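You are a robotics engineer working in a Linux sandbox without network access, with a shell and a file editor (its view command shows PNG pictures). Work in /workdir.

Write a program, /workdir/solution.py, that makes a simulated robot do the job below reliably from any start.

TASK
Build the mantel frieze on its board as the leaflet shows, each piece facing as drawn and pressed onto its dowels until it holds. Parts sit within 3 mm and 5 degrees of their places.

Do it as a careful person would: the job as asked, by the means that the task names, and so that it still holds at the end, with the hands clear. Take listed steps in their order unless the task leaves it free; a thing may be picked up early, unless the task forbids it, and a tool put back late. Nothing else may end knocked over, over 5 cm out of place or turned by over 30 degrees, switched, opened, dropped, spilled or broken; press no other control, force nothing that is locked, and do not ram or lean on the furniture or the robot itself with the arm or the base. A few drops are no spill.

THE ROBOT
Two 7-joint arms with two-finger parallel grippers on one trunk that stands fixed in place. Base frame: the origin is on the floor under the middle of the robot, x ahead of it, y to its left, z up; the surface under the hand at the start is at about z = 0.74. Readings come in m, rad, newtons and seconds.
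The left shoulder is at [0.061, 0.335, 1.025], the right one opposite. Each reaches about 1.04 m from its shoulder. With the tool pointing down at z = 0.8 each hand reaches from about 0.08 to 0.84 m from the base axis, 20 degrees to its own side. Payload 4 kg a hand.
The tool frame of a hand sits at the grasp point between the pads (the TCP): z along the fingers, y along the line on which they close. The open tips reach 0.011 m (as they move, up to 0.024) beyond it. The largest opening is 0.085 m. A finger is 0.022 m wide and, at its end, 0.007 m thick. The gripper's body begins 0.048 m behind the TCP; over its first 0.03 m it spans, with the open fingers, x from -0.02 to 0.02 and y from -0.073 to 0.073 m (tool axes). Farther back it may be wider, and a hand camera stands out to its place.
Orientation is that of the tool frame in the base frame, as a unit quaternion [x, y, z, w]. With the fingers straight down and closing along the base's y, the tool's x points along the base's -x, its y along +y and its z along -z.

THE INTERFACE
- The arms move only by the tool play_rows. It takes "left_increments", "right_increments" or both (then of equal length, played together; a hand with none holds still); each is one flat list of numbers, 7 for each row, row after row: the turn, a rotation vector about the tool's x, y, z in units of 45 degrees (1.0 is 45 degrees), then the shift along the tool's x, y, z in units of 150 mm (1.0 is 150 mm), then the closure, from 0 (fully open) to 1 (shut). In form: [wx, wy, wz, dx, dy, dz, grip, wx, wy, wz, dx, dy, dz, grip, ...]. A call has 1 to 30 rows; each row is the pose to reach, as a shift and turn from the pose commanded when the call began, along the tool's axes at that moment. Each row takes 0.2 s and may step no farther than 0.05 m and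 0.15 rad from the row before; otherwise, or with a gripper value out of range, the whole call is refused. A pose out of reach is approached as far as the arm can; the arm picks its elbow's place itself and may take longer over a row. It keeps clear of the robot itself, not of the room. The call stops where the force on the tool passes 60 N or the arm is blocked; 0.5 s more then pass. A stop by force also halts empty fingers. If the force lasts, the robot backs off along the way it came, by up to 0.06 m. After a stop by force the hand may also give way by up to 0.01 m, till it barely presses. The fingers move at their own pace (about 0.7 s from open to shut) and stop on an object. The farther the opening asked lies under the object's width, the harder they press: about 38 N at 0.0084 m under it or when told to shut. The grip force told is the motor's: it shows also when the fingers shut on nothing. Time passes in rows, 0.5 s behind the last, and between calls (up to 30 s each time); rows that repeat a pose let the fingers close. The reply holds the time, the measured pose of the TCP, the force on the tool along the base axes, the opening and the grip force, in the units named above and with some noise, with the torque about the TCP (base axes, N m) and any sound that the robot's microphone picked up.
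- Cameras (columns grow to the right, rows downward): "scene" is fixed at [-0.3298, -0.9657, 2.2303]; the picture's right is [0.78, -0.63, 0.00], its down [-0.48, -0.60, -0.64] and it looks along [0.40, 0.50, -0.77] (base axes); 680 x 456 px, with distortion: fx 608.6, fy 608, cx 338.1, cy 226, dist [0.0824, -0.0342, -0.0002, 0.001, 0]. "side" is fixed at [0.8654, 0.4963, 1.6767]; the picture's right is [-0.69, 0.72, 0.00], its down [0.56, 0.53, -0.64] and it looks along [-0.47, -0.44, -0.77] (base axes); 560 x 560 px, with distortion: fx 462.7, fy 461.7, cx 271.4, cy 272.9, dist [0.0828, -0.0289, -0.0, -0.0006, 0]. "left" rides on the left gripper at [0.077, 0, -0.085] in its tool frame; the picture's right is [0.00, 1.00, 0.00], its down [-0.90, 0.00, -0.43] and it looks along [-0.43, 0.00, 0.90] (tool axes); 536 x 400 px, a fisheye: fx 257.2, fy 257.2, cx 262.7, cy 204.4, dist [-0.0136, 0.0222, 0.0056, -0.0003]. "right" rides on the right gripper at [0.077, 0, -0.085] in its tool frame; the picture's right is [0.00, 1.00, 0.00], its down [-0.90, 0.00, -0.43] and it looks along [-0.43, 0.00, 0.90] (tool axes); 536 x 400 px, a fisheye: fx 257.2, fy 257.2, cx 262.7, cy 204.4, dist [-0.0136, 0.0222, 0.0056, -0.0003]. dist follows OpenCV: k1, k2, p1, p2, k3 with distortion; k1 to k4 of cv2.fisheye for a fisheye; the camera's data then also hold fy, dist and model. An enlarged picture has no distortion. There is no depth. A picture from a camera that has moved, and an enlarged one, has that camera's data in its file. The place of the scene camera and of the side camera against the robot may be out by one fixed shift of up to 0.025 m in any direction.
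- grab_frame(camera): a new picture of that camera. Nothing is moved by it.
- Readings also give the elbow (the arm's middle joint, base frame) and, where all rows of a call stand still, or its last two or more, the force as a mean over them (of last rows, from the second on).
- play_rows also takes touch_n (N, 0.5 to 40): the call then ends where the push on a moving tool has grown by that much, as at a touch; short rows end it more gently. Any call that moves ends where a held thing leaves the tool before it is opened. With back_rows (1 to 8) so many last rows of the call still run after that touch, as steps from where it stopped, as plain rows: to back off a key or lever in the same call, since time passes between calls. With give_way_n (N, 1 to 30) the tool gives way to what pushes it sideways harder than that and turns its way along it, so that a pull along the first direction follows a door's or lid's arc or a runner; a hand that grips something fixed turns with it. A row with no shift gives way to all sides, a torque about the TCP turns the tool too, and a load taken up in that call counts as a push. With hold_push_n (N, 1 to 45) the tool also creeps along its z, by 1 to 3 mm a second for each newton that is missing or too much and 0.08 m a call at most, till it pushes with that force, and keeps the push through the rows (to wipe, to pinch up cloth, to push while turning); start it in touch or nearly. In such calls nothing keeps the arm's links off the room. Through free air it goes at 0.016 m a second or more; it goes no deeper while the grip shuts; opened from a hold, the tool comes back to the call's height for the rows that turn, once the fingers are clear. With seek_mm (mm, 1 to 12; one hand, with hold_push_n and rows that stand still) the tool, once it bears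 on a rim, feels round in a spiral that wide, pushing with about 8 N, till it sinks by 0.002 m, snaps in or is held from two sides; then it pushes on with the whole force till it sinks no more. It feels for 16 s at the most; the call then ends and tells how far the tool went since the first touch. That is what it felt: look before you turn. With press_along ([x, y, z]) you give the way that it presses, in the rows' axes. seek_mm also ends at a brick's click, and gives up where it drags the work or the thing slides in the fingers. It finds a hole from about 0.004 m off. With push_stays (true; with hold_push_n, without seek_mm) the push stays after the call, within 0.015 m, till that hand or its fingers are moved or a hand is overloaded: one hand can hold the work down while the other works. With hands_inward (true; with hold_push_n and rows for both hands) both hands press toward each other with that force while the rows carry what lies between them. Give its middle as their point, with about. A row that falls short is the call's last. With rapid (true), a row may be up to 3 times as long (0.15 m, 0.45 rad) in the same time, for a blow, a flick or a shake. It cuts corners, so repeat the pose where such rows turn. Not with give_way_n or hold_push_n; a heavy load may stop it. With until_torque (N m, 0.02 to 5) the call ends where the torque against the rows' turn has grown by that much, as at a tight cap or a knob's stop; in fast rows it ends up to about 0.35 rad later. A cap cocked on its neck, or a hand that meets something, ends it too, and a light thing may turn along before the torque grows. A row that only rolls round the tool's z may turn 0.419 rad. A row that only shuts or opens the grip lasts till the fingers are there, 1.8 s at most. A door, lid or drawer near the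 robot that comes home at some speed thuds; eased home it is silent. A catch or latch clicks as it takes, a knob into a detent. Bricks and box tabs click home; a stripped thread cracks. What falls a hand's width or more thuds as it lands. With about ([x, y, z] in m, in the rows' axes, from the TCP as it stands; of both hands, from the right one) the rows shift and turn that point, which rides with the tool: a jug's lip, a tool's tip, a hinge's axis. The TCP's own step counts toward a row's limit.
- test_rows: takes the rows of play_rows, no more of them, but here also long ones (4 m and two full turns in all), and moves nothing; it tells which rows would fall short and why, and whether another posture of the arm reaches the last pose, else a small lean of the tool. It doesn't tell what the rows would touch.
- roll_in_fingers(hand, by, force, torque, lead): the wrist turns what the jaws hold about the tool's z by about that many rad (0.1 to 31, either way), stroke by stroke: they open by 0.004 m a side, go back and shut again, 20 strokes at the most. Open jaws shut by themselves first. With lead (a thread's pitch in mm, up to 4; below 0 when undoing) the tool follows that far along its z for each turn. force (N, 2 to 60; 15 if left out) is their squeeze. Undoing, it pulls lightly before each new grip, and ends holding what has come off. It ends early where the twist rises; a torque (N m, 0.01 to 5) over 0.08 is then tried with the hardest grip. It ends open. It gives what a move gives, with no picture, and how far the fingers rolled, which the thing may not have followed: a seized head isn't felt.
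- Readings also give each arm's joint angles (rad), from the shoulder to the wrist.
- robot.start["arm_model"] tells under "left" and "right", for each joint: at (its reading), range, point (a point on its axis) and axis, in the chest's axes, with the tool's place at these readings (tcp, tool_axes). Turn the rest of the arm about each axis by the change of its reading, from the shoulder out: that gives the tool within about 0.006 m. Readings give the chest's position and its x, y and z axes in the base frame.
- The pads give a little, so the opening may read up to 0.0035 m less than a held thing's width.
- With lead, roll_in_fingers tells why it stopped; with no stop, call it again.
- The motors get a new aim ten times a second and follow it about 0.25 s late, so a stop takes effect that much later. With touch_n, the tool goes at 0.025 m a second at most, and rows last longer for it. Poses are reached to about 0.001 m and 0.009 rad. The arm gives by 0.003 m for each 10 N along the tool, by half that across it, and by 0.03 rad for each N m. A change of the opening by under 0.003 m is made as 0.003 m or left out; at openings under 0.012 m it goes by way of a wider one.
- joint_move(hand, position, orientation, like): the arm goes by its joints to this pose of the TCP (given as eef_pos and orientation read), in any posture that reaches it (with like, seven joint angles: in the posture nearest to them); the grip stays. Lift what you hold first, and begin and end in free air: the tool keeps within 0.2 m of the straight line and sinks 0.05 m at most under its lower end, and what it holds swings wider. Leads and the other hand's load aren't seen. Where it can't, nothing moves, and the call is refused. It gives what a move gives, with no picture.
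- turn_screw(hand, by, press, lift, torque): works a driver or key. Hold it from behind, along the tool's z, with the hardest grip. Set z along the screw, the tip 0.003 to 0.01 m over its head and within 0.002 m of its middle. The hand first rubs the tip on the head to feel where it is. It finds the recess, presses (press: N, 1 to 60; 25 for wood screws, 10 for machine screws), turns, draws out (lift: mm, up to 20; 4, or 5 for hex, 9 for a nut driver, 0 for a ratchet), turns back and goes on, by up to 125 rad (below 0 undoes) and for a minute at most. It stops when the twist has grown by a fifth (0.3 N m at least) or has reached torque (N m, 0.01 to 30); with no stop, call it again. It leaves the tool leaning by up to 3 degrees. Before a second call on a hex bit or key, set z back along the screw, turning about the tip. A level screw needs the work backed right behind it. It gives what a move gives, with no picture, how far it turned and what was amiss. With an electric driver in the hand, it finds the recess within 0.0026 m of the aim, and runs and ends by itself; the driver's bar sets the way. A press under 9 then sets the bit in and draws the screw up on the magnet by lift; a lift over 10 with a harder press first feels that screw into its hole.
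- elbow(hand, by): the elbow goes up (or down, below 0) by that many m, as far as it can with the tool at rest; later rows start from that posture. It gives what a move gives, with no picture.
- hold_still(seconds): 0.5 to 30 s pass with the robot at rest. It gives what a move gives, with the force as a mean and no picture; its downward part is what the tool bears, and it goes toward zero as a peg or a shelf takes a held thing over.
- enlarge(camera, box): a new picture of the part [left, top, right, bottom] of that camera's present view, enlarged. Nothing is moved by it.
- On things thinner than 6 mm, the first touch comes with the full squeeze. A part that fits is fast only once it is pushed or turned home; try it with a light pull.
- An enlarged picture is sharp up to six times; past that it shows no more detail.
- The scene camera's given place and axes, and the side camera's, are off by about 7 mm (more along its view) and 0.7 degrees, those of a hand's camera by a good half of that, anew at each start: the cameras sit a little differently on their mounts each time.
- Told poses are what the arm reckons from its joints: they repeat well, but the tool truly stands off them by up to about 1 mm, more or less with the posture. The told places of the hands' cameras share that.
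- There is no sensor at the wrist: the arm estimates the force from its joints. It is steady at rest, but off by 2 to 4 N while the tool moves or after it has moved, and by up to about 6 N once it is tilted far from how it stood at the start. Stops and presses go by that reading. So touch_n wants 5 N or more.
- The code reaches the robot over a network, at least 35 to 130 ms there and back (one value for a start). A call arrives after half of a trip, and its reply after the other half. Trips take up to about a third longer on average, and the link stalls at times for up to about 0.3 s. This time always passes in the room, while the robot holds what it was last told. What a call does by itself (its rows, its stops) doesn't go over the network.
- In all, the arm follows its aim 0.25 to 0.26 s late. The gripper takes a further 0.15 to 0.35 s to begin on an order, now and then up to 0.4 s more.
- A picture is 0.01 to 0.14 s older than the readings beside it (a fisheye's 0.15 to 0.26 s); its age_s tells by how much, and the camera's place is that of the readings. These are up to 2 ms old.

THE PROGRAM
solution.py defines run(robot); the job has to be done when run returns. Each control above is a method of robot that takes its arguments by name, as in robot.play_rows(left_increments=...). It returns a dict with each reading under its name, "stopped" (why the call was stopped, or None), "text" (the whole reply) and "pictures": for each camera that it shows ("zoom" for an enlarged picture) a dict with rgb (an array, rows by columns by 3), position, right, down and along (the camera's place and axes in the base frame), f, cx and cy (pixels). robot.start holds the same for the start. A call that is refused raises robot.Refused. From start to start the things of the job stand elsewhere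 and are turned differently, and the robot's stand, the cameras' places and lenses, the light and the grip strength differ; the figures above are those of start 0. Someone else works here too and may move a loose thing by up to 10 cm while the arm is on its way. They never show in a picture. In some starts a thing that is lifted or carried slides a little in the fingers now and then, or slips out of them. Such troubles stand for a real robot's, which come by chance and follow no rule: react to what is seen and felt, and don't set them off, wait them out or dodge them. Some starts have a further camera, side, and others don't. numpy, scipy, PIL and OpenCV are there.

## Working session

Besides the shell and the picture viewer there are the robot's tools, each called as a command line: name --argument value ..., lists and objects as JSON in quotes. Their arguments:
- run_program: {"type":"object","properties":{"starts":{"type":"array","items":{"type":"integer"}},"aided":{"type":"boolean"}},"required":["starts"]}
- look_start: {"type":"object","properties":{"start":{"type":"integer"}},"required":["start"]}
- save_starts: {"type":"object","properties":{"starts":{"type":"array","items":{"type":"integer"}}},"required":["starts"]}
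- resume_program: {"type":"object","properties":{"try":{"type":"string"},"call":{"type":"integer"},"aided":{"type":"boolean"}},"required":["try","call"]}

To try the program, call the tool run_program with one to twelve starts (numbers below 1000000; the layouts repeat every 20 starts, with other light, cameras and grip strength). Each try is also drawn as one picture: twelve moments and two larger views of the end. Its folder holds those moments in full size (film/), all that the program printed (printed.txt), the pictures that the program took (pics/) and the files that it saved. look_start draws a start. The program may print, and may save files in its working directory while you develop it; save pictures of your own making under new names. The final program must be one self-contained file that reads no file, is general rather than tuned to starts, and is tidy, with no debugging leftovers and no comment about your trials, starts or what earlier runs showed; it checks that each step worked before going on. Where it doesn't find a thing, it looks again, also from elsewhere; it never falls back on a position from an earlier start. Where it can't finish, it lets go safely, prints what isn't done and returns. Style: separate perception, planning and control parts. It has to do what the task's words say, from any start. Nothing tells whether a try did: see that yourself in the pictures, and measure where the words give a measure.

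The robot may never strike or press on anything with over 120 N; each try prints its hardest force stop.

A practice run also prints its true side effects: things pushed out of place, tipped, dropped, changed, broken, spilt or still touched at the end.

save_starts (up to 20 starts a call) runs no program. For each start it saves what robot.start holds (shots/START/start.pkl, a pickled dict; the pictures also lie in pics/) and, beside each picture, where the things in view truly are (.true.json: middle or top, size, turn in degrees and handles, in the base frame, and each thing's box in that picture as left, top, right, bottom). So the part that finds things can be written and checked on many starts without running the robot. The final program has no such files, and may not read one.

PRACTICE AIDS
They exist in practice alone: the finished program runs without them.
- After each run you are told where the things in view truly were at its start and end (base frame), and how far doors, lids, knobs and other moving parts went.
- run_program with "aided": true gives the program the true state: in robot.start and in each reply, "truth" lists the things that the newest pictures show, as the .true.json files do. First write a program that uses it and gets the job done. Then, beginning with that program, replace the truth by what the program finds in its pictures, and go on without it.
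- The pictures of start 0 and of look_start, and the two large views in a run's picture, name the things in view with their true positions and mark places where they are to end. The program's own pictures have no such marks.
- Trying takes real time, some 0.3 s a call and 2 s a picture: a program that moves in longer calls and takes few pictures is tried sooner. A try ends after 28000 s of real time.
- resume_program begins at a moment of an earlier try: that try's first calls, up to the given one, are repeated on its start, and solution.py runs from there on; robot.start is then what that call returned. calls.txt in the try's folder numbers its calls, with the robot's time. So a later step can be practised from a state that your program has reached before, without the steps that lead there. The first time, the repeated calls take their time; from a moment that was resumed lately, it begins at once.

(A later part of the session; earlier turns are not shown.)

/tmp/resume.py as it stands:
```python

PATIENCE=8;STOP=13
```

```bash
cd /workdir && cat src/60_control.py && cat mk.sh build.sh
```

```text
# ======================================================================================
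# Control, part 1: the arms, through the robot's calls
# ======================================================================================

class Setback(Exception):
    """A step did not work out; the job goes on from a fresh look."""


class GiveUp(Exception):
    """The job cannot be finished."""


TROUBLES = (Setback, ValueError, IndexError, cv2.error)     # a picture may also defeat the arithmetic


class Arm:
    """One arm: its readings, the pose it was last told to take, its camera and its load."""

    def __init__(self, name, start):
        self.name = name
        self.side = 1 if name == "left" else -1
        self.linkage = Linkage(start["arm_model"][name], start)
        self.offsets = np.zeros(7)              # by which the joints are known to read short
        self.read(start)
        self.aim = self.pose
        self.opening = MAX_OPENING
        self.load, self.hold = None, None       # the piece in the fingers; the tool's pose in its frame
        self.load_width = 0.0
        self.lens = start["pictures"][name]
        self.told_mount = inverse(self.pose) @ told_camera_pose(self.lens)
        self.mount = self.told_mount
        self.table_warmth = 0.0
        self.board = None                       # the board's pose as this arm reckons it
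        self.reach = Reach(start["arm_model"][name], start)
        self.home = hand_pose((0.35, 0.62 * self.side, 1.0), np.pi)

    def read(self, reply):
        rotation = Rotation.from_quat(reply[self.name + "_orientation"]).as_matrix()
        self.joints = np.array(reply[self.name + "_joint angles"])
        self.bias = self.linkage.bias(self.joints, self.offsets)
        self.pose = self.bias @ pose(rotation, reply[self.name + "_eef_pos"])
        self.force = np.array(reply.get(self.name + "_mean force", reply[self.name + "_force"]))
        self.width = reply[self.name + "_gripper_width"]

    def adopt(self, calibration):
        self.mount, self.board = calibration.mount, calibration.board
        self.offsets = self.offsets + calibration.offsets
        change = self.linkage.bias(self.joints, calibration.offsets)
        self.bias, self.pose, self.aim = change @ self.bias, change @ self.pose, change @ self.aim

    def rows(self, poses):
        """These poses, and the present opening, in the form that play_rows takes."""
        back, closure = inverse(self.aim), float(np.clip(1 - self.opening / MAX_OPENING, 0, 1))
        twists = [to_twist(back @ p) for p in poses]
        return [float(v) for t in twists for v in (*t[3:] / (np.pi / 4), *t[:3] / 0.15, closure)]

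    def lens_box(self, points):
        """The part of the fisheye picture that holds these points."""
        x, y, z = apply(inverse(self.pose @ self.mount), points).T
        radius = np.hypot(x, y) + 1e-9
        angle = np.arctan2(radius, z)
        bent = angle * np.polyval([*self.lens["dist"][::-1], 1], angle ** 2) * self.lens["f"] / radius
        pixels = np.c_[x * bent + self.lens["cx"], y * bent + self.lens["cy"]]
        size = np.array(self.lens["rgb"].shape[1::-1])
        low = np.clip(pixels.min(0), 0, size - 40)
        return [int(v) for v in (*low, *np.clip(pixels.max(0), low + 39, size - 1))]

    def blockers(self, tool, margin, count=None):
        return [(tool, Convex(box_corners(*box)), margin) for box in hand_boxes(self.width)[:count]]


class Body:
    """Both arms.  A path is a list of tool poses in the base frame, one for each row."""

    def __init__(self, robot):
        self.robot = robot
        self.arms = [Arm(name, robot.start) for name in ("left", "right")]
        self.snapped = False        # a piece has been heard to snap home

    def other(self, arm):
        return self.arms[1 - self.arms.index(arm)]

    def _call(self, control, **arguments):
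        try:
            reply = getattr(self.robot, control)(**arguments)
        except self.robot.Refused as refusal:
            raise Setback(f"the robot refused a call: {refusal}")
        self.snapped |= "snap" in str(reply.get("heard", ""))
        return reply

    def _move(self, arm, goal, pressing, control, **arguments):
        """One call that moves the arm toward the goal; False if the robot stopped it early."""
        reply, told_goal = self._call(control, **arguments), inverse(arm.bias) @ goal
        for each in self.arms:
            each.read(reply)
        goal = arm.bias @ told_goal
        miss = to_twist(inverse(goal) @ arm.pose)
        # Rows count from the pose that the robot commands; the reading tells a part of how that has drifted.
        share = 0 if pressing else 0.4 if np.linalg.norm(miss[:3]) < 1.5 * MM else 0.8
        arm.aim = arm.pose if reply["stopped"] else goal @ from_twist(share * miss)
        if arm.load and "left the tool" in str(reply["stopped"]):
            raise Setback(f"the {arm.load.kind.name} slipped out of the fingers")
        return not reply["stopped"]

    def play(self, arm, path, pressing=False, **options):
        """Play the path; False if the robot stopped it early."""
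        while path:
            path = straight(arm.aim, path[0], 0.048, turn_step=0.145) + path[1:]
            part, path = path[:20], path[20:]
            rows = {arm.name + "_increments": arm.rows(part)}
            if not self._move(arm, part[-1], pressing, "play_rows", **rows, **options):
                return False
        return True

    def change_posture(self, arm, joints):
        """Keep the hand's pose, with the joints as near to these angles as can be."""
        told = inverse(arm.bias) @ arm.aim
        self._move(arm, arm.aim, False, "joint_move", hand=arm.name, position=told[:3, 3].tolist(),
                   orientation=Rotation.from_matrix(told[:3, :3]).as_quat().tolist(), like=list(joints))

    def glide(self, arm, goal, step=0.02, rest=2, **options):
        return self.play(arm, straight(arm.aim, goal, step) + [goal] * rest, **options)

    def set_fingers(self, arm, opening):
        arm.opening = min(opening, MAX_OPENING)
        self.play(arm, [arm.aim], pressing=True)

    def look(self, arm, points, margin=1.0 * MM):
        """An enlarged picture round these points; the view also tells how the arm stood."""
        picture = self._call("enlarge", camera=arm.name, box=arm.lens_box(points))["pictures"]["zoom"]
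        tool, other = arm.bias @ told_camera_pose(picture) @ inverse(arm.told_mount), self.other(arm)
        tool[:3, 3] = arm.pose[:3, 3]       # the picture has the finer attitude, the arm the truer position
        hands = arm.blockers(tool, margin, 7) + other.blockers(other.pose, margin)
        view = View(picture, tool @ arm.mount, hands)
        view.tool, view.joints = tool, arm.joints
        view.warmth -= arm.table_warmth
        return view

    def look_ahead(self, arm, field, margin=1.0 * MM):
        """A picture of a field that is given in the camera's own frame."""
        return self.look(arm, apply(arm.pose @ arm.mount, field), margin)


#!/bin/bash
# mk.sh [run call] : development build; OPT="DROPS=0.5;STOP=4" sets options
cd /workdir
if [ -n "$1" ]; then echo "RESUME=('$1',$2)" > /tmp/resume.py; else echo > /tmp/resume.py; fi
echo "$OPT" >> /tmp/resume.py
./build.sh hooks.py /tmp/resume.py
#!/bin/bash
# build.sh [extra files]: concatenates the sources
cd /workdir; cat src/*.py "$@" > solution.py; python3 -m py_compile solution.py
```

```bash
cd /workdir && cat src/70_job.py
```

```text
# ======================================================================================
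# Control, part 2: moving about, and looking
# ======================================================================================

class Scout:
    """Moves the hands through free air, and uses their cameras to learn the scene."""

    SURVEY = ((0.40, 0.47, 0, -8), (0.40, 0.18, 0, -8),         # the camera's x and y; yaw, pitch
              (0.66, 0.10, 180, -12), (0.66, 0.50, 180, -12))
    SURVEY_HEIGHT = 1.16
    WIDE = box_corners((-0.75, -1.0, 1), (0.75, 0.55, 1))        # in the camera's frame
    CALIBRATION = ((170, 0, 0.11), (80, -15, 0.13), (0, 0, 0.13),    # yaw, pitch; y on the board
                   (0, -25, 0.03), (0, 22, 0.05))
    SLANT = 1.1     # of the line of sight to a strip's end or side
    EASY_POSTURE = (-0.8, 0.4, 0.0, 1.9, 0.0, 1.1, 0.0)

    def __init__(self, body, scene, planner):
        self.body, self.scene, self.planner = body, scene, planner

    def go(self, arm, goal, tolerance=5 * MM):
        arrived = self.body.play(arm, self.planner.route(arm, goal) + [goal] * 2)
        if arrived and arm.offsets.any():       # the hand's bias has changed with the posture
            arrived = self.body.glide(arm, goal)
        miss = to_twist(inverse(goal) @ arm.pose)
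        if not arrived or max(np.linalg.norm(miss[:3]), 0.1 * np.linalg.norm(miss[3:])) > tolerance:
            self.planner.failures.append((arm, goal))
            raise Setback(f"the {arm.name} hand did not get to its pose")

    def park(self, arm):
        if np.linalg.norm(arm.aim[:3, 3] - arm.home[:3, 3]) > 0.03:
            self.go(arm, arm.home, 0.03)

    def make_ready(self, arm):
        """Clear the other arm out of the way, and unwind this one if its shoulder has flipped."""
        if not self.body.other(arm).load:
            self.park(self.body.other(arm))
        if not arm.load and (np.abs(arm.joints[[0, 2]]).max() > 2.2 or arm.joints[1] < -0.3):
            self.park(arm)
            self.body.change_posture(arm, self.EASY_POSTURE)

    def take_viewpoint(self, arms, target, distance, sight=-EZ, **wishes):
        """Bring the camera of the arm that suits best to look at the target; returns that arm."""
        for reach in distance * np.array([1, 1.4, 2]):
            choices = [(*self.planner.viewpoint(arm, target, reach, sight, **wishes), arm) for arm in arms]
            _, tool, arm = min(choices, key=lambda choice: choice[0])
            if tool is not None:
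                self.make_ready(arm)
                self.go(arm, tool, 0.02)
                return arm
        raise Setback("there is no pose to look from")

    def look_at(self, target, distance, field, sight=-EZ, **wishes):
        """A picture of the field, which is a set of points round the target."""
        return self.body.look(self.take_viewpoint(self.body.arms, target, distance, sight, **wishes), field)

    def survey(self, nudge):
        """Wide pictures of the whole table, as {arm: views}."""
        views = {arm: [] for arm in self.body.arms}
        for arm in self.body.arms:
            self.make_ready(arm)
            arm.opening = MAX_OPENING       # shut fingers would hide the middle of the picture
            for x, y, yaw, pitch in self.SURVEY:
                tool = hand_pose((0, 0, 0), yaw * DEG, pitch * DEG)
                tool[:3, 3] = np.add((x, y * arm.side, self.SURVEY_HEIGHT), nudge) - (tool @ arm.mount)[:3, 3]
                self.go(arm, arm.reach.pulled_in(tool), 0.03)
                views[arm].append(self.body.look_ahead(arm, self.WIDE, 4 * MM))
            change = table_warmth(views[arm])
            arm.table_warmth += change
            for view in views[arm]:
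                view.warmth -= change
        return views

    def calibrate(self, arm):
        """Find how the hand and its camera truly stand, from pictures of the board's dowels."""
        views, fits = [], []
        for yaw, pitch, y in self.CALIBRATION:
            board = self.scene.board
            target = board[:3, 3] + EY * y * arm.side
            attitude = hand_pose((0, 0, 0), yaw * DEG * arm.side, pitch * DEG)
            self.take_viewpoint([arm], target, 0.21, attitude[:3, :3] @ CLEAR_SIGHT, attitude=attitude)
            view = self.body.look(arm, target + box_corners((-0.1, -0.1, 0), (0.1, 0.1, 0)))
            fit = fit_board(view, [board] if fits else [board, board @ turn(EZ, np.pi)])
            if fit:
                views.append(view)
                fits.append(fit)
                self.scene.board = shift(*board[:3, 3]) @ turn(EZ, heading(fit.pose))
        if len(fits) < 4:
            raise Setback("the board's dowels did not show")
        calibration = calibration_from(views, fits, arm.linkage, arm.mount, self.scene.board)
        if calibration.scatter > 2:
            raise Setback("the pictures of the board did not agree")
        arm.adopt(calibration)

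    def take_bearings(self, nudge):
        """Learn the whole scene; the nudge shifts the survey's viewpoints."""
        scene, survey = self.scene, self.survey(nudge)
        views = [view for arm_views in survey.values() for view in arm_views]
        overview = Overview(views, scene.table_height)
        scene.board = overview.board()
        if scene.board is None:
            raise Setback("the board was not found")
        scene.stand = overview.stand(scene.board)
        if not scene.stand:
            raise Setback("the leaflet's stand was not found")
        for arm in self.body.arms[::-1]:
            self.calibrate(arm)
            for view in survey[arm]:
                view.camera = view.tool @ arm.mount
        middle = np.mean([arm.board[:3, 3] for arm in self.body.arms], 0)
        scene.board = shift(*middle) @ turn(EZ, heading(arm.board))
        scene.table_height = middle[2] - BOARD_THICKNESS * MM
        if any(arm.offsets.any() for arm in self.body.arms):
            views = [view for arm_views in self.survey(nudge).values() for view in arm_views]
        overview = Overview(views, scene.table_height)
        scene.table_outline = overview.table_outline()
        scene.stand = overview.stand(scene.board) or scene.stand
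        refresh(scene, views, scene.table_outline.min(0), scene.table_outline.max(0))

    def survey_again(self, nudge):
        scene, views = self.scene, [view for arm_views in self.survey(nudge).values() for view in arm_views]
        doubted = [piece for piece in scene.loose if scene.surplus(piece.kind) > 0]
        refresh(scene, views, scene.table_outline.min(0), scene.table_outline.max(0), doubted)
        scene.blocked, scene.is_stale = [], False

    def whole_view(self, piece, border=0.025):
        """A picture of the piece with a border round it, and the corners of that field."""
        corners = apply(piece.pose, box_corners(piece.kind.low - border, piece.kind.high + border))
        if piece.kind.is_long:
            return self.look_at(piece.middle, 0.275 + border, corners, wide=piece.pose[:3, 1]), corners
        return self.look_at(piece.middle, 0.175 + border, corners), corners

    def easiest(self, spots):
        """Points, each with the level direction it faces, in order of how easy they are to look at."""
        def effort(spot):
            point, sight = spot[0], -EZ - self.SLANT * spot[1]
            return min(self.planner.viewpoint(arm, point, 0.19, sight)[0] for arm in self.body.arms)

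        return sorted(spots, key=effort)

    def look_aslant(self, point, outward):
        field = point + box_corners((-0.035,) * 3, (0.035,) * 3)
        return self.look_at(point, 0.19, field, -EZ - self.SLANT * outward)

    def ends(self, strip):
        along = unit(strip.pose[:3, 1] * (1, 1, 0))
        return self.easiest([(strip.middle + way * strip.kind.high[1], way) for way in (along, -along)])

    def find_holes(self, band, view):
        """Learn which face of the band has the holes: from the view at hand, or else from its sides."""
        if read_holes(self.scene, view, band):
            return
        along, across = band.pose[:3, 1], unit(np.cross(EZ, band.pose[:3, 1]))
        spots = [(band.middle + y * MM * along, way) for _, y in BAND.holes for way in (across, -across)]
        for spot in self.easiest(spots):
            if read_holes(self.scene, self.look_aslant(*spot), band):
                return

    def read_strip(self, strip, view):
        """Learn which strip this is, how it lies and which way it faces."""
        for end in self.ends(strip):
            if read_profile(self.scene, strip, self.look_aslant(*end), [view]) > 0.9:
                break
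        if strip.kind is BAND:
            self.find_holes(strip, view)

    def inspect(self, piece):
        """Identify a piece on the table anew from close by; returns what is found in its stead."""
        scene, (view, corners) = self.scene, self.whole_view(piece)
        low, high = corners.min(0)[:2] - 0.03, corners.max(0)[:2] + 0.03
        found = refresh(scene, [view], low, high, [piece])
        found = [new for new in found if new.distance_to(piece.middle) < 0.01]
        for new in found:
            if new.kind.is_long:
                self.read_strip(new, view)
            new.inspected = True
        if any(scene.surplus(kind) < 0 for kind in scene.wanted(True)):
            refresh(scene, [view], low, high)       # two strips side by side may have been taken for one
        return [new for new in found if new in scene.pieces]

    def look_round(self, point, radius, sights):
        """Pictures, along each of these lines of sight, of the table round this point."""
        point = np.r_[point[:2], self.scene.table_height + 0.012]
        field = point + box_corners((-radius, -radius, 0), (radius, radius, 0))
        return [self.look_at(point, 2 * radius, field, sight) for sight in sights]

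    def seek(self, lost):
        """Look for a piece that has been moved, or has fallen, near where it was."""
        self.scene.forget([lost])
        if lost.kind.is_long:
            self.seek_strip(lost)
        else:
            views = self.look_round(lost.middle, 0.15, [(0, 0.35, -1), (0.35, 0, -1), (0, -0.35, -1)])
            search(self.scene, views, lost.kind, lost.middle, 0.15)

    def seek_strip(self, lost):
        """A strip that does not lie free on the table is made out from one of its ends."""
        scene, kind = self.scene, lost.kind
        lost.pose = kind.settled(lost.pose, scene.table_height)
        view, corners = self.whole_view(lost, 0.08)
        found = refresh(scene, [view], corners.min(0)[:2], corners.max(0)[:2])
        strips = [piece for piece in found if piece.kind.is_long]
        if any(gap_round(scene, piece) > 5 * MM for piece in strips):
            return
        scene.forget(found)
        guesses = filter(None, [along_fresh_edge(scene, view, lost), (strips or [lost])[0]])
        for end, outward in (end for guess in guesses for end in self.ends(guess)):
            views = self.look_round(end, 0.11, [-EZ - ahead * outward + aside * np.cross(EZ, outward)
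                                                for ahead, aside in ((0.3, 0.35), (0.8, 0), (0.3, -0.35))])
            piece = add_fallen(scene, views, kind, end, outward)
            if piece:
                break
        else:
            scene.pieces += strips
            return
        if piece.askew:
            views.append(self.whole_view(piece)[0])
            rough, piece.pose = piece.pose, fit_freely(scene, views, piece, 4 * MM, end).pose
            if not is_possible(scene, piece):
                piece.pose = rough
            if kind is BAND:
                self.find_holes(piece, views[-1])

    def search_further(self, kind):
        """Look for a piece that the scene lacks: each step of this generator looks somewhere else."""
        yield self.survey_again((0.03, 0, -0.02))
        for x, y in ((0.04, 0), (-0.06, 0), (-0.16, 0)) if kind.is_long else ((0, 0.17), (0, 0), (0, -0.17)):
            yield self.seek(Piece(kind, self.scene.board @ shift(x, y)))
        yield self.survey_again((-0.03, 0.04, -0.04))

    def candidates(self, kind):
        """The likeliest loose pieces of this kind, or else those that may have been taken for another."""
        loose = sorted(self.scene.loose, key=lambda piece: -piece.score)
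        return ([piece for piece in loose if piece.kind is kind][:len(self.scene.free_slots(kind))]
                or [piece for piece in loose if piece.kind.is_long == kind.is_long
                    and self.scene.surplus(piece.kind) > 0 and not piece.inspected and not piece.askew])

    def find(self, kind, near):
        """A loose piece of this kind that has just been seen from close by, or None."""
        searches = self.search_further(kind)
        for _ in range(30):
            if not self.candidates(kind) and not any(self.candidates(kind) for _ in searches):
                break
            piece = min(self.candidates(kind),
                        key=lambda piece: (not piece.askew, np.linalg.norm(piece.middle - near)))
            if piece.askew and piece.inspected:
                piece.inspected = False     # whatever is done next may shift it
                return piece
            found = [] if piece.askew else self.inspect(piece)
            for new in found:
                if new.kind is kind:
                    return new
            if not found:
                self.seek(piece)
        return None

    def review(self):
        """Look the frieze over; returns the pieces that the pictures do not show in their places."""
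        scene, views = self.scene, []
        for y, sight in ((0.14, (0.45, -0.5, -1)), (0, (-0.15, 0, -1)), (-0.14, (0.45, 0.5, -1))):
            target = apply(scene.board, (0, y, 0.02))
            field = target + box_corners((-0.1, -0.1, 0), (0.1, 0.1, 0))
            views.append(tied_to_board(scene, self.look_at(target, 0.22, field, sight), scene.board, target))
        return [piece for piece in scene.placed if not is_in_place(scene, views, piece)]


# ======================================================================================
# Control, part 3: handling one piece
# ======================================================================================

class Handler:
    """Picks a piece up, sets it down or onto its dowels, and presses it home."""

    CLOSE = box_corners((-0.7, -0.65, 1), (0.7, 0.65, 1))        # in the camera's frame
    HOVER = 35 * MM
    OVER_DOWELS = (DOWEL_HEIGHT + 2.5) * MM
    SEATED = 3.5 * MM           # a piece that has dropped onto its dowels stands lower than this
    ASTRAY = 4 * MM             # holes that are this far off cannot be on their dowels
    ASIDE = 2.5 * MM            # a piece comes down this much farther from its neighbours
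    GIVE = 0.15 * MM            # by this much the hand gives way to each newton from the side
    PRESS_FORCE = 42.0

    def __init__(self, body, scene, planner, scout):
< truncated lines 283-385 >
...f.carry(giver, move.goal)
        self.sight_load(giver, False, thorough=True)
        tool = piece.pose @ move.onward.hold
        self.scout.make_ready(taker)
        taker.opening = min(move.onward.width + FINGER_SLACK, MAX_OPENING)
        self.scout.go(taker, tool @ STAND_OFF)
        try:
            self.body.glide(taker, tool @ shift(z=-self.HOVER), rest=0)
            self.grasp(taker, piece, tool, move.onward.width)
        finally:
            idle = giver if taker.load else taker
            idle.load = None
            self.body.set_fingers(idle, max(idle.opening, idle.width + FINGER_SLACK))
            self.body.glide(idle, idle.aim @ STAND_OFF, step=0.012)
        self.scout.park(giver)

    def empty(self, arm):
        """Get rid of whatever is between the fingers: a load is left on a free part of the table."""
        piece = arm.load
        if piece:
            self.body.set_fingers(arm, 0.0)
            piece.pose = arm.pose @ inverse(arm.hold)
            if arm.width > 6 * MM:
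                self.scout.make_ready(arm)
                goal = self.planner.resting_place(arm)
                if goal is not None:
                    self.scout.go(arm, shift(z=self.HOVER) @ goal @ arm.hold, 0.01)
                self.body.glide(arm, shift(z=-self.HOVER - 0.015) @ arm.aim, step=0.005, touch_n=7)
                piece.pose = arm.pose @ inverse(arm.hold)
            arm.load = None
        if arm.opening == 0 and arm.width > 3 * MM:
            self.release(arm)

    def hole_offsets(self, piece, place):
        """How far the piece's holes stand from where they would be at that place, in its axes."""
        holes = np.c_[piece.kind.holes * MM, np.zeros(len(piece.kind.holes))]
        return apply(inverse(place) @ piece.pose, holes) - holes

    def line_up(self, arm, goal, observer):
        """Bring the holes of the load, which has just been sighted, to where they are at the goal."""
        for _ in range(3):
            self.shift_load(arm, goal)
            if not observer:
                return
            self.sight_load(arm, True, observer)
            if np.abs(self.hole_offsets(arm.load, goal)[:, :2]).max() < 0.6 * MM:
                return

    def slide_on(self, arm, goal):
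        """Lower the load onto its dowels.  Where it sticks, give way to the side and wriggle it."""
        tare, tool = arm.force, shift(z=-1 * MM) @ goal @ inverse(arm.load.pose) @ arm.aim
        self.body.glide(arm, tool, step=0.008, touch_n=14, pressing=True)
        for radius in (0.5 * MM, 1.0 * MM):
            height = arm.pose[2, 3] - tool[2, 3]
            if height < self.SEATED + 1 * MM:
                break
            middle = shift(*(arm.force - tare)[:2] * self.GIVE, max(height - 6.5 * MM, 0)) @ tool
            wriggle = [shift(*point) @ middle for point in circle(radius, 6)]
            self.body.play(arm, [middle, *wriggle, middle, middle], pressing=True)
        self.ease_off(arm)
        self.check_load(arm)

    def insert(self, move):
        """Bring the load over its dowels by eye, and slide it onto them."""
        scene, arm, piece = self.scene, move.arm, move.arm.load
        kind, place = piece.kind, inverse(scene.board) @ move.goal

        def over(height, aside=0.0):
            return scene.board @ shift(x=aside * kind.away, z=height) @ place

        beside = [other.kind.high[2] for other in scene.placed if abs(other.slot[0, 3] - place[0, 3]) < 0.045]
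        clear = max(beside, default=DOWEL_HEIGHT * MM) + 0.014
        self.carry(arm, over(clear, self.ASIDE))
        observer = self.body.other(arm) if kind.is_long else None
        if observer:
            end = apply(over(0.02), (0, 0.2 * observer.side * np.sign(move.goal[1, 1]), 0))
            self.scout.take_viewpoint([observer], end, 0.19, (0.3 * -kind.away, -0.6 * observer.side, -1))
        self.sight_load(arm, True, observer, thorough=True)
        self.shift_load(arm, over(clear, self.ASIDE), rest=0)
        self.shift_load(arm, over(self.OVER_DOWELS, self.ASIDE), touch_n=10)
        if self.hole_offsets(piece, over(self.OVER_DOWELS))[:, 2].min() > 5 * MM:
            raise Setback(f"the {kind.name} met something on its way down to the dowels")
        self.sight_load(arm, True, observer, thorough=not kind.is_long)
        self.body.snapped = False
        for _ in range(4):
            if self.planner.clearance(arm, over(0)[None])[0] < -0.5 * MM:
                self.planner.failures.append((arm, over(0) @ arm.hold))
                raise Setback(f"the {kind.name} has slid too far in the fingers")
            self.line_up(arm, over(self.OVER_DOWELS), observer)
            self.slide_on(arm, over(0))
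            if self.is_seated(arm, place, observer) or not self.draw_off(arm, place, observer):
                break
        else:
            self.planner.failures.append((arm, over(0) @ arm.hold))
            raise Setback(f"the {kind.name} does not go onto its dowels")
        piece.slot, piece.pose = move.slot, scene.board @ move.slot
        self.release(arm)

    def is_seated(self, arm, place, observer):
        """Whether the load sits low on the dowels of this place on the board."""
        if self.body.snapped:
            return True
        self.sight_load(arm, True, observer)
        offsets = np.abs(self.hole_offsets(arm.load, self.scene.board @ place)).max(0)
        return self.body.snapped or (offsets[2] < self.SEATED and offsets[:2].max() < self.ASTRAY)

    def draw_off(self, arm, place, observer):
        """Raise the load just clear of its dowels.  If it clings to them, lower it and return False."""
        height = self.hole_offsets(arm.load, self.scene.board @ place)[:, 2].min()
        self.body.glide(arm, shift(z=np.clip(self.OVER_DOWELS - height, 2 * MM, 6 * MM)) @ arm.aim)
        view = self.sight_load(arm, True, observer)
        offsets = self.hole_offsets(arm.load, self.scene.board @ place)
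        height, stray = offsets[:, 2].min(), np.abs(offsets[:, :2]).max()
        rise = board_rise(self.scene, view, arm.board, arm.load.middle, height)
        clings = rise > 2.5 * MM or (abs(height - rise) < self.SEATED and stray < self.ASTRAY)
        if clings:
            self.body.glide(arm, shift(z=-max(rise, 0)) @ arm.pose, step=0.002, pressing=True)
        return not clings

    def point_at(self, arm, tool):
        """Shut the fingers in free air, and bring them just over this pose."""
        self.scout.make_ready(arm)
        if arm.opening > 0:
            self.body.glide(arm, self.planner.clear_above(arm), rest=0)
            self.body.set_fingers(arm, 0.0)
        self.scout.go(arm, shift(z=0.008) @ tool)

    def pull(self, move):
        """Pinch a piece that cannot be lifted where it lies, and slide it over the table."""
        arm, way = move.arm, move.goal @ inverse(move.start)
        self.body.glide(arm, self.reach_for(move), step=0.005, touch_n=9)
        self.body.set_fingers(arm, 0.0)
        self.body.glide(arm, shift(z=2 * MM) @ way @ arm.aim, step=0.005, touch_n=20)
        move.piece.pose = arm.pose @ inverse(move.hold)
        self.body.set_fingers(arm, move.width + FINGER_SLACK)
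        self.body.glide(arm, self.over(arm.aim), step=0.008)

    def drag(self, piece):
        """Bear lightly on a piece that cannot be gripped where it lies, and slide it over the table."""
        choice = self.planner.drag(piece)
        if choice is None:
            raise Setback(f"there is no way to bring the {piece.kind.name} to its place")
        arm, tool, way = choice
        self.point_at(arm, tool)
        self.body.glide(arm, shift(z=-0.008) @ tool, step=0.004, touch_n=6)
        bearing = shift(z=-2.5 * MM) @ arm.pose
        stroke = straight(bearing, way @ bearing, 0.006)
        self.body.play(arm, [bearing, bearing, *stroke, stroke[-1]], pressing=True)
        self.body.glide(arm, shift(z=self.HOVER) @ arm.aim, step=0.012)
        piece.pose = way @ piece.pose

    def push(self, arm, tool):
        """Bear down at this pose with growing force; True if the piece is heard or felt to be home."""
        body = self.body
        body.glide(arm, shift(z=4 * MM) @ tool)
        tare, force = arm.force, np.zeros(3)
        lean_on = np.array([0, 0, -3.0 * MM])
        while body.glide(arm, shift(*lean_on) @ tool, step=0.004, pressing=True) and not body.snapped:
            force = arm.force - tare
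            if force[2] > self.PRESS_FORCE or lean_on[2] < -0.04:
                break
            deeper = np.clip((self.PRESS_FORCE + 3 - force[2]) * 0.4, 2, 5) * MM
            lean_on += np.r_[force[:2] * self.GIVE, -deeper]
        is_down = force[2] > self.PRESS_FORCE and abs(arm.pose[2, 3] - tool[2, 3]) < 2.5 * MM
        body.glide(arm, shift(z=0.012) @ tool, step=0.01, rest=1)
        return is_down or body.snapped

    def press(self, piece):
        """Press a piece that sits on its dowels: in the middle, and if need be toward its ends.
        It holds once it is heard to snap in, or else is both felt and seen to be home."""
        reach = 0.8 * np.abs(piece.kind.holes).max(0) * MM
        is_home = []
        for offset in (0 * reach, reach, -reach):
            choice = None if self.body.snapped else self.planner.press_pose(piece, offset)
            if choice:
                self.point_at(*choice)
                is_home.append(self.push(*choice))
        piece.holds = self.body.snapped or (any(is_home[-1:]) and piece not in self.scout.review())
        if not piece.holds:
            piece.slot = None
            raise Setback(f"the {piece.kind.name} does not go home")


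# ======================================================================================
# The job
# ======================================================================================

class Job:
    """Works through the leaflet, one step at a time, and recovers from setbacks."""

    PATIENCE = 30       # steps for one piece

    def __init__(self, robot):
        self.body, self.scene = Body(robot), Scene()
        self.planner = Planner(self.scene, self.body.arms)
        self.scout = Scout(self.body, self.scene, self.planner)
        self.handler = Handler(self.body, self.scene, self.planner, self.scout)
        self.focus = np.array([0.5, 0.0, 0.75])     # where a piece was last taken or left
        self.piece = None                           # the piece in work
        self.failed_picks = 0                       # in a row

    def missing(self):
        """The kinds of the pieces that do not yet hold on the board, in the leaflet's order."""
        done = [piece.kind for piece in self.scene.pieces if piece.holds]
        return [kind for kind in LEAFLET_ORDER for _ in range(len(kind.slots) - done.count(kind))]

    def move_one(self, kind):
        """Bring a piece of this kind onto its dowels or one stage nearer to them, or make room for it."""
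        piece = self.scout.find(kind, self.focus)
        if piece is None:
            raise GiveUp(f"no {kind.name} is to be found")
        self.focus = piece.middle
        move = self.planner.next_move(piece) or self.planner.handover(piece) or self.make_room(piece)
        if move is None or self.failed_picks >= 4:
            self.piece, self.failed_picks = piece, 0
            self.dislodge(piece)
            return
        self.piece = move.piece
        self.failed_picks += 1
        self.handler.pick(move)
        self.failed_picks = 0
        if move.onward:
            self.handler.pass_on(move)
            move = move.onward
        if move.slot is None:
            self.handler.set_down(move.arm, move.goal)
            self.focus = piece.middle
        else:
            self.handler.insert(move)

    def make_room(self, piece):
        """A move that takes a neighbour away from a piece that the fingers cannot get at, or None."""
        for neighbour in self.planner.crowding(piece):
            for other in [neighbour] if neighbour.askew else self.scout.inspect(neighbour):
                move = self.planner.move_aside(other, piece)
                if move:
                    return move
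        return None

    def dislodge(self, piece):
        """Slide a piece that cannot be picked up where it lies."""
        move = self.planner.pull(piece)
        if move:
            self.handler.pull(move)
        else:
            self.handler.drag(piece)

    def recover(self):
        """After a setback: empty the hands, and look for the piece that was in work."""
        for arm in self.body.arms:
            self.handler.empty(arm)
        piece, self.piece = self.piece, None
        if piece and piece.slot is None:
            self.focus = piece.middle
            self.scout.seek(piece)

    def step(self, attempt):
        unpressed = [piece for piece in self.scene.placed if not piece.holds]
        if self.scene.table_outline is None:
            self.scout.take_bearings(np.array([0.02, 0.02, -0.01]) * (attempt % 4))
        elif unpressed:
            self.piece = unpressed[0]
            self.handler.press(self.piece)
        elif self.scene.is_stale:
            self.scout.survey_again((0, 0, 0))
        else:
            self.move_one(self.missing()[0])
        self.piece = None

    def fit_next(self):
        """Work on until one more piece holds."""
        count, trouble = len(self.missing()), None
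        for attempt in range(self.PATIENCE):
            try:
                if trouble:
                    self.recover()
                self.step(attempt)
                trouble = None
            except TROUBLES as setback:
                trouble = setback
            if len(self.missing()) < count:
                return
        raise GiveUp(trouble or f"the {self.missing()[0].name} gets no nearer to its place")

    def build(self):
        """Fit every piece, look the whole over, and tell how it stands."""
        while self.missing():
            self.fit_next()
        try:
            doubted = ", ".join(piece.kind.name for piece in self.scout.review())
        except TROUBLES as setback:
            return f"Every piece was pressed home, but a last look failed: {setback}."
        if doubted:
            return f"Every piece was pressed home, but a last look did not show these in place: {doubted}."
        return "The frieze is built: every piece holds, and is seen in its place."

    def clear_hands(self):
        for arm in sorted(self.body.arms, key=lambda arm: arm.load is None):
            for _ in range(3):
                try:
                    self.handler.empty(arm)
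                    self.scout.park(arm)
                    break
                except TROUBLES as setback:
                    print(f"While clearing the hands: {setback}.")


def run(robot):
    job = Job(robot)
    try:
        print(job.build())
    except GiveUp as reason:
        missing = ", ".join(kind.name for kind in job.missing())
        print(f"Not finished: {reason}. Still to be fitted: {missing}.")
    job.clear_hands()
```

```bash
cd /workdir && cat hooks.py | head -150; OPT="PATIENCE=16" ./mk.sh; tail -3 solution.py
```

```text
# ---------------- development only ----------------
import pickle,time,os,traceback
np.set_printoptions(precision=4,suppress=True,linewidth=170)
def tw(T): return ' '.join(f'{v:.1f}' for v in to_twist(T)*[1e3,1e3,1e3,57.3,57.3,57.3])
class Counter:
    def __init__(s,robot): s.r=robot; s.n=0; s.start=robot.start; s.Refused=robot.Refused; s.last=robot.start; s.truth=None
    def __getattr__(s,k):
        def f(**a):
            r=getattr(s.r,k)(**a); s.n+=1
            if 'time' in r and 'left_eef_pos' in r: s.last=r
            if r.get('stopped') or r.get('heard'): log('   !',str(r.get('stopped')).replace('the force on the tool changed by as much as was asked; the commanded pose now lies on the row\'s line, as far along as the tool got','touch'),r.get('heard'))
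            if k=='joint_move': log('   joint_move',a['hand'],r[a['hand']+'_joint angles'])
            return r
        return f
T0=time.time(); ROBOT=None; VIEWS=[]
def log(*a):
    with open('log.txt','a') as f: print(f'[{ROBOT.n} {ROBOT.last["time"]:.0f}s {time.time()-T0:.0f}]',*a,file=f)
def hook(owner,name,after=None,before=None):
    old=owner[name] if isinstance(owner,dict) else getattr(owner,name)
    def new(*a,**k):
        if before: before(*a,**k)
        r=old(*a,**k)
        if after: after(r,*a,**k)
        return r
    owner.__setitem__(name,new) if isinstance(owner,dict) else setattr(owner,name,new)
G=globals()
def ki(k): return LEAFLET_ORDER.index(k)
def rest_i(p): return [i for i,r in enumerate(p.kind.rests) if any(np.allclose(r@s,p.kind.nearest_rest(p.pose)) for s in p.kind.symmetries)][0]
def pname(p): return f'{p.kind.name[:4]}{rest_i(p)}({p.middle[0]:.3f},{p.middle[1]:.3f},{heading(p.pose@inverse(p.kind.nearest_rest(p.pose)))/DEG:.0f}) {p.score:.2f}'+(f' ASKEW z{p.middle[2]:.3f} up{p.pose[2,:3].round(2)}' if p.askew else '')
def state(job):
    sc=job.scene
    return dict(scene=(sc.table_height,sc.table_outline,sc.board,sc.stand),focus=job.focus,
        pieces=[(ki(p.kind),p.pose,p.score,None if p.slot is None else [i for i,s in enumerate(p.kind.slots) if s is p.slot][0],p.holds,p.inspected,p.askew) for p in sc.pieces],
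        arms=[{k:v for k,v in a.__dict__.items() if k not in('reach','load','lens','home','linkage')} for a in job.body.arms])
def restore(job,st):
    sc=job.scene; sc.table_height,sc.table_outline,sc.board,sc.stand=st['scene']; job.focus=st['focus']
    for k,T,score,slot,holds,insp,*rest in st['pieces']:
        p=Piece(LEAFLET_ORDER[k],T,score); p.slot=None if slot is None else p.kind.slots[slot]; p.holds,p.inspected=holds,insp; p.askew=bool(rest and rest[0]); sc.pieces.append(p)
    for a,d in zip(job.body.arms,st['arms']): d.pop('home',0); a.__dict__.update(d)
def on_look(v,body,arm,*a,**k):
    v.call=ROBOT.n; VIEWS.append(dict(call=ROBOT.n,arm=arm.name,state=state(JOB),camera=v.camera,tool=v.tool,f=v.f,cx=v.centre[0],cy=v.centre[1],jpg=cv2.imencode('.png',v.rgb,[cv2.IMWRITE_PNG_COMPRESSION,1])[1],load=[JOB.scene.pieces.index(x.load) if x.load else None for x in body.arms]))
    with open('views.pkl','ab') as f: pickle.dump(VIEWS.pop(),f)
hook(Body,'look',on_look)
hook(G,'calibration_from',lambda r,views,fits,l,m,b: (log('mount',tw(inverse(m)@r.mount),'board',tw(r.board),f'rms {r.scatter:.2f}',[len(f.matches[0].points)//2 for f in fits],(r.offsets/DEG).round(2)),r.offsets.any() and SETBACKS.append('offsets')))
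hook(G,'refresh',lambda r,sc,*a,**k: log('refresh',[sum(p.kind is k for p in sc.loose) for k in LEAFLET_ORDER],', '.join(map(pname,r))))
LAST={}
hook(G,'along_fresh_edge',lambda r,*a: log('fresh edge',r and pname(r)))
hook(G,'read_profile',lambda r,sc,p,*a: log('profile',pname(p),f'share {r:.2f}'))
hook(G,'read_holes',lambda r,sc,v,p: log('holes',v.call,r,pname(p),'was',LAST['was']),lambda sc,v,p: LAST.update(was=pname(p)))
hook(G,'fit_on_table',lambda r,*a,**k: LAST.update(fit=r))
hook(G,'fit_freely',lambda r,*a,**k: LAST.update(fit=r))
hook(G,'search_window',lambda r,sc,maps,kind,c,*a: log('  window',c,r and f'{r.support:.2f} {r.evidence:.3f} {tw(r.pose)}'))
hook(G,'add_fallen',lambda r,sc,views,kind,point,outward=EY: log('SEARCH',[v.call for v in views],ki(kind),tuple(point.round(3).tolist()),tuple(outward.round(2).tolist()),'->',r and pname(r)))
hook(G,'track',lambda r,sc,v,p: log('track',r,f'{LAST["fit"].support:.2f}',tw(inverse(LAST['p'])@LAST['fit'].pose)),lambda sc,v,p: LAST.update(p=p.pose))
hook(G,'board_in_view',lambda r,sc,v,guess,focus,*a,**k: LAST.update(b=LAST.get('b','')+' B '+tw(shift(*-focus)@r@inverse(guess)@shift(*focus))))
def on_held(r,sc,views,p,tool,search):
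    d=inverse(sc.board)@r.pose; s=min(p.kind.slots,key=lambda s:abs(s[1,3]-d[1,3])); d=min((inverse(s)@d@y for y in p.kind.symmetries),key=lambda d:abs(heading(d)))
    slide=inverse(tool)@r.pose@inverse(p.pose)@tool
    if np.linalg.norm(slide[:3,3])>3*MM or turn_between(np.eye(4),slide)>3.5*DEG: SLIDES.append(ROBOT.n)
    log(f'  held {r.support:.2f} slide',tw(slide),'| at',tw(d),'|',LAST.pop('b',''))
hook(G,'locate_held',on_held)
hook(Planner,'next_move',lambda m,pl,p: m and log(f'MOVE {p.kind.name} {m.arm.name} w{m.width*1e3:.0f} tilt {tilt_of(m.start@m.hold)/DEG:.0f}/{tilt_of(m.goal@m.hold)/DEG:.0f}', 'to',m.goal[:3,3].round(3),'slot' if m.slot is not None else 'stage','q',m.arm.joints[:3]))
def on_play(r,body,arm,path,pressing=False,**k):
    m=to_twist(inverse(path[-1])@arm.pose)
    if r and not pressing and len(path)>6 and (np.linalg.norm(m[:3])>4*MM or np.linalg.norm(m[3:])>2*DEG):
        log('   MISS',arm.name,tw(inverse(path[-1])@arm.pose),'goal',path[-1][:3,3],'z',path[-1][:3,2],'x',path[-1][:3,0],'post',np.array(arm.reach.posture(path[-1])),'q',arm.joints,ROBOT.last['text'][:220].replace('\n',' | '))
hook(Body,'play',on_play)
def on_glide(r,body,arm,path,pressing=False,**k):
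    if pressing and len(path)>1: LAST['push']=LAST.get('push','')+f' {arm.pose[2,3]*1e3:.1f}:{arm.force[0]:.0f},{arm.force[1]:.0f},{arm.force[2]:.0f}'
hook(Body,'play',on_glide)
hook(Handler,'push',lambda r,h,arm,tool: log('  push',h.body.snapped,arm.name,f'tilt {tilt_of(tool)/DEG:.0f} z0 {tool[2,3]*1e3:.1f}',LAST.pop('push','')))
hook(Handler,'slide_on',lambda r,h,arm,goal: log('  slide',LAST['push'].count(':')>1 and (STUCK.append(ROBOT.n) or 'STUCK') or '',LAST.pop('push','')),lambda h,arm,goal: LAST.pop('push',''))
hook(G,'board_rise',lambda r,*a: (log(f'  board rise {r*1e3:.1f}'),SETBACKS.append((ROBOT.n,f'redo {r*1e3:.0f}'))))
hook(Planner,'move_aside',lambda m,pl,p,c: log('ASIDE',pname(p),m and (m.arm.name,m.goal[:3,3].round(3),round(heading(m.goal)/DEG))))
STUCK=[]
hook(G,'fit_shape',lambda r,*a,**k: LAST.update(shape=r))
hook(G,'is_in_place',lambda r,sc,v,p: log('  review',r,p.kind.name[:4],round(p.slot[1,3],2),f"{LAST['shape'].support:.2f} {sum(m.length for m in LAST['shape'].matches):.2f}",tw(inverse(p.pose)@LAST['shape'].pose)))
hook(Planner,'drag',lambda r,pl,p: (log('DRAG',pname(p),r and (r[0].name,tw(r[1]),tw(r[2]))),SETBACKS.append((ROBOT.n,'drag'))))
hook(Planner,'pull',lambda m,pl,p: (log('PULL',pname(p),m and (m.arm.name,tw(m.hold),tw(m.goal@inverse(m.start)))),m and SETBACKS.append((ROBOT.n,'pull'))))
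hook(Handler,'pull',lambda r,h,m: log('  pulled',pname(m.piece)))
hook(Handler,'drag',lambda r,h,p: log('  dragged',LAST.pop('push','')))
hook(Planner,'handover',lambda m,pl,p: log('HANDOVER',pname(p),m and (m.arm.name,f'w{m.width*1e3:.0f}/{m.onward.width*1e3:.0f}',tw(m.goal),'holds',tw(m.hold),'|',tw(m.onward.hold),'to',tw(m.onward.goal))))
hook(Handler,'grasp',lambda r,h,arm,*a: h.body.other(arm).load and log('  both hold',arm.width,arm.force,h.body.other(arm).force))
hook(Handler,'release',before=lambda h,arm: log('  release',LAST.pop('push','')))
hook(Handler,'pick',lambda r,h,m: log(f'  picked w{m.arm.width*1e3:.1f}',m.arm.force))
def checkpoint(job,kind):
    pickle.dump(state(job),open(f'state{ROBOT.n}.pkl','wb')); log('== checkpoint',kind.name)
hook(Job,'move_one',before=checkpoint)
hook(Scout,'take_bearings',lambda r,s,*a: SETBACKS.append(''.join(str(sum(p.kind is k for p in s.scene.loose)) for k in LEAFLET_ORDER)))
hook(Scout,'survey_again',lambda r,s,*a: SETBACKS.append((ROBOT.n,'survey')))
SETBACKS=[]; SLIDES=[]
def short(t): return t.replace('the ','').replace(' of fingers','')[:60]
hook(Setback,'__init__',lambda r,s,*a: (log('SETBACK',*a,[round(x.width*1e3,1) for x in JOB.body.arms]),SETBACKS.append((ROBOT.n,short(str(a[0]))))))
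hook(GiveUp,'__init__',lambda r,s,*a: (log('GIVEUP',*a),SETBACKS.append((ROBOT.n,'GIVEUP',short(str(a[0]))))))
def guarded(old):
    def new(*a,**k):
        try: return old(*a,**k)
        except (ValueError,IndexError,cv2.error) as e: log(traceback.format_exc()); SETBACKS.append((ROBOT.n,'CRASH',repr(e))); raise
    return new
Job.step=guarded(Job.step); Job.recover=guarded(Job.recover)
PATIENCE=None; SEEK=None; RESUME=None; DROPS=0; DROP_KINDS=range(7); STOP=None; TIMES=1; ROLL=(0,0); WHEN=(0.2,1)
def dropping_carry(self,arm,goal,old=Handler.carry):
    k=ki(arm.load.kind); key=('dropped',len(self.scene.placed))
    if k in DROP_KINDS and RNG.random()<DROPS and LAST.get(key,0)<TIMES and np.abs((inverse(self.scene.board)@goal)[:2,3]).max()<0.2 and abs((inverse(self.scene.board)@goal)[0,3])<0.085 and goal[2,2]>0.99:
        LAST[key]=LAST.get(key,0)+1
        path=self.planner.route(arm,goal@arm.hold); n=max(2,int(len(path)*RNG.uniform(*WHEN)))
        if ROLL[1]:
            self.body.play(arm,path[:n]); P=arm.aim@inverse(arm.hold); m=apply(P,arm.load.kind.middle); a=RNG.uniform(*ROLL)*DEG*RNG.choice([-1,1])
            R=shift(*m)@turn(P[:3,1],a)@shift(*-m)@arm.aim; low=Boxes([(np.eye(4),hand_boxes(arm.width+0.02))]).lowest(R[None])[0]
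            R=shift(z=max(0,self.scene.table_height+0.06-low))@R; self.body.glide(arm,R); path=[R]*8; n=4
        self.body.play(arm,path[:max(n-3,1)]); piece,arm.load=arm.load,None
        part=path[max(n-3,1):n+3]; part=straight(arm.aim,part[0],0.045)+part[1:]; rows=np.reshape(arm.rows(part),(-1,7)); rows[1:,6]=max(0,1-(arm.width+0.02)/MAX_OPENING)
        self.body._move(arm,part[-1],False,'play_rows',**{arm.name+'_increments':rows.ravel().tolist()})
        piece.pose=part[-2 if len(part)>1 else -1]@inverse(arm.hold); arm.opening=arm.width+0.008; self.body.glide(arm,shift(z=0.03)@arm.aim)
        raise Setback('TEST DROP '+piece.kind.name[:4])
    old(self,arm,goal)
def on_route(rows,pl,arm,goal):
    body=Boxes([(np.eye(4),hand_boxes(arm.width))]+([(inverse(arm.hold),arm.load.kind.boxes)] if arm.load else []))
    g=body.gaps(np.array(rows),pl.scene.obstacles(arm.load),0.01)
    if g.min()<0.002: log('   ROUTE gap',(g*1e3).round().astype(int)); SETBACKS.append((ROBOT.n,f'gap {g.min()*1e3:.0f}')) if g[2:-2].size and g[2:-2].min()<0 else 0
hook(Planner,'route',on_route)
Handler.carry=dropping_carry
def run(robot):
    global ROBOT,JOB,RNG
    ROBOT=Counter(robot); RNG=np.random.default_rng()
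    if RESUME:
        first=pickle.load(open(f'/workdir/runs/{RESUME[0]}/start.pkl','rb')); ROBOT.start=first; ROBOT.n=RESUME[1]
    pickle.dump(dict(ROBOT.start),open('start.pkl','wb'))
    JOB=Job(ROBOT)
    if RESUME: restore(JOB,pickle.load(open(f'/workdir/runs/{RESUME[0]}/state{RESUME[1]}.pkl','rb')))
    if PATIENCE: Job.PATIENCE=PATIENCE
    if STOP: JOB.missing=lambda old=JOB.missing: old() if len(old())>18-STOP else []
    try:
        if SEEK: JOB.scout.seek(Piece(LEAFLET_ORDER[SEEK[0]],shift(*SEEK[1:3],0.74)@turn(EZ,SEEK[3]*DEG)))
        try: SETBACKS.append(JOB.build().replace('The frieze is built: every piece holds, and is seen in its place.','OK'))
        except GiveUp: pass
        JOB.clear_hands()
    except Exception as e: print(traceback.format_exc()[-2500:]); SETBACKS.append(('CRASH',repr(e)))
    print(f'{time.time()-T0:.0f}s END',sum(p.holds for p in JOB.scene.pieces),'hold;',SETBACKS,'slides',SLIDES,'stuck',STUCK)
    print(f'{time.time()-T0:.0f}s END',sum(p.holds for p in JOB.scene.pieces),'hold;',SETBACKS,'slides',SLIDES,'stuck',STUCK)

PATIENCE=16
```

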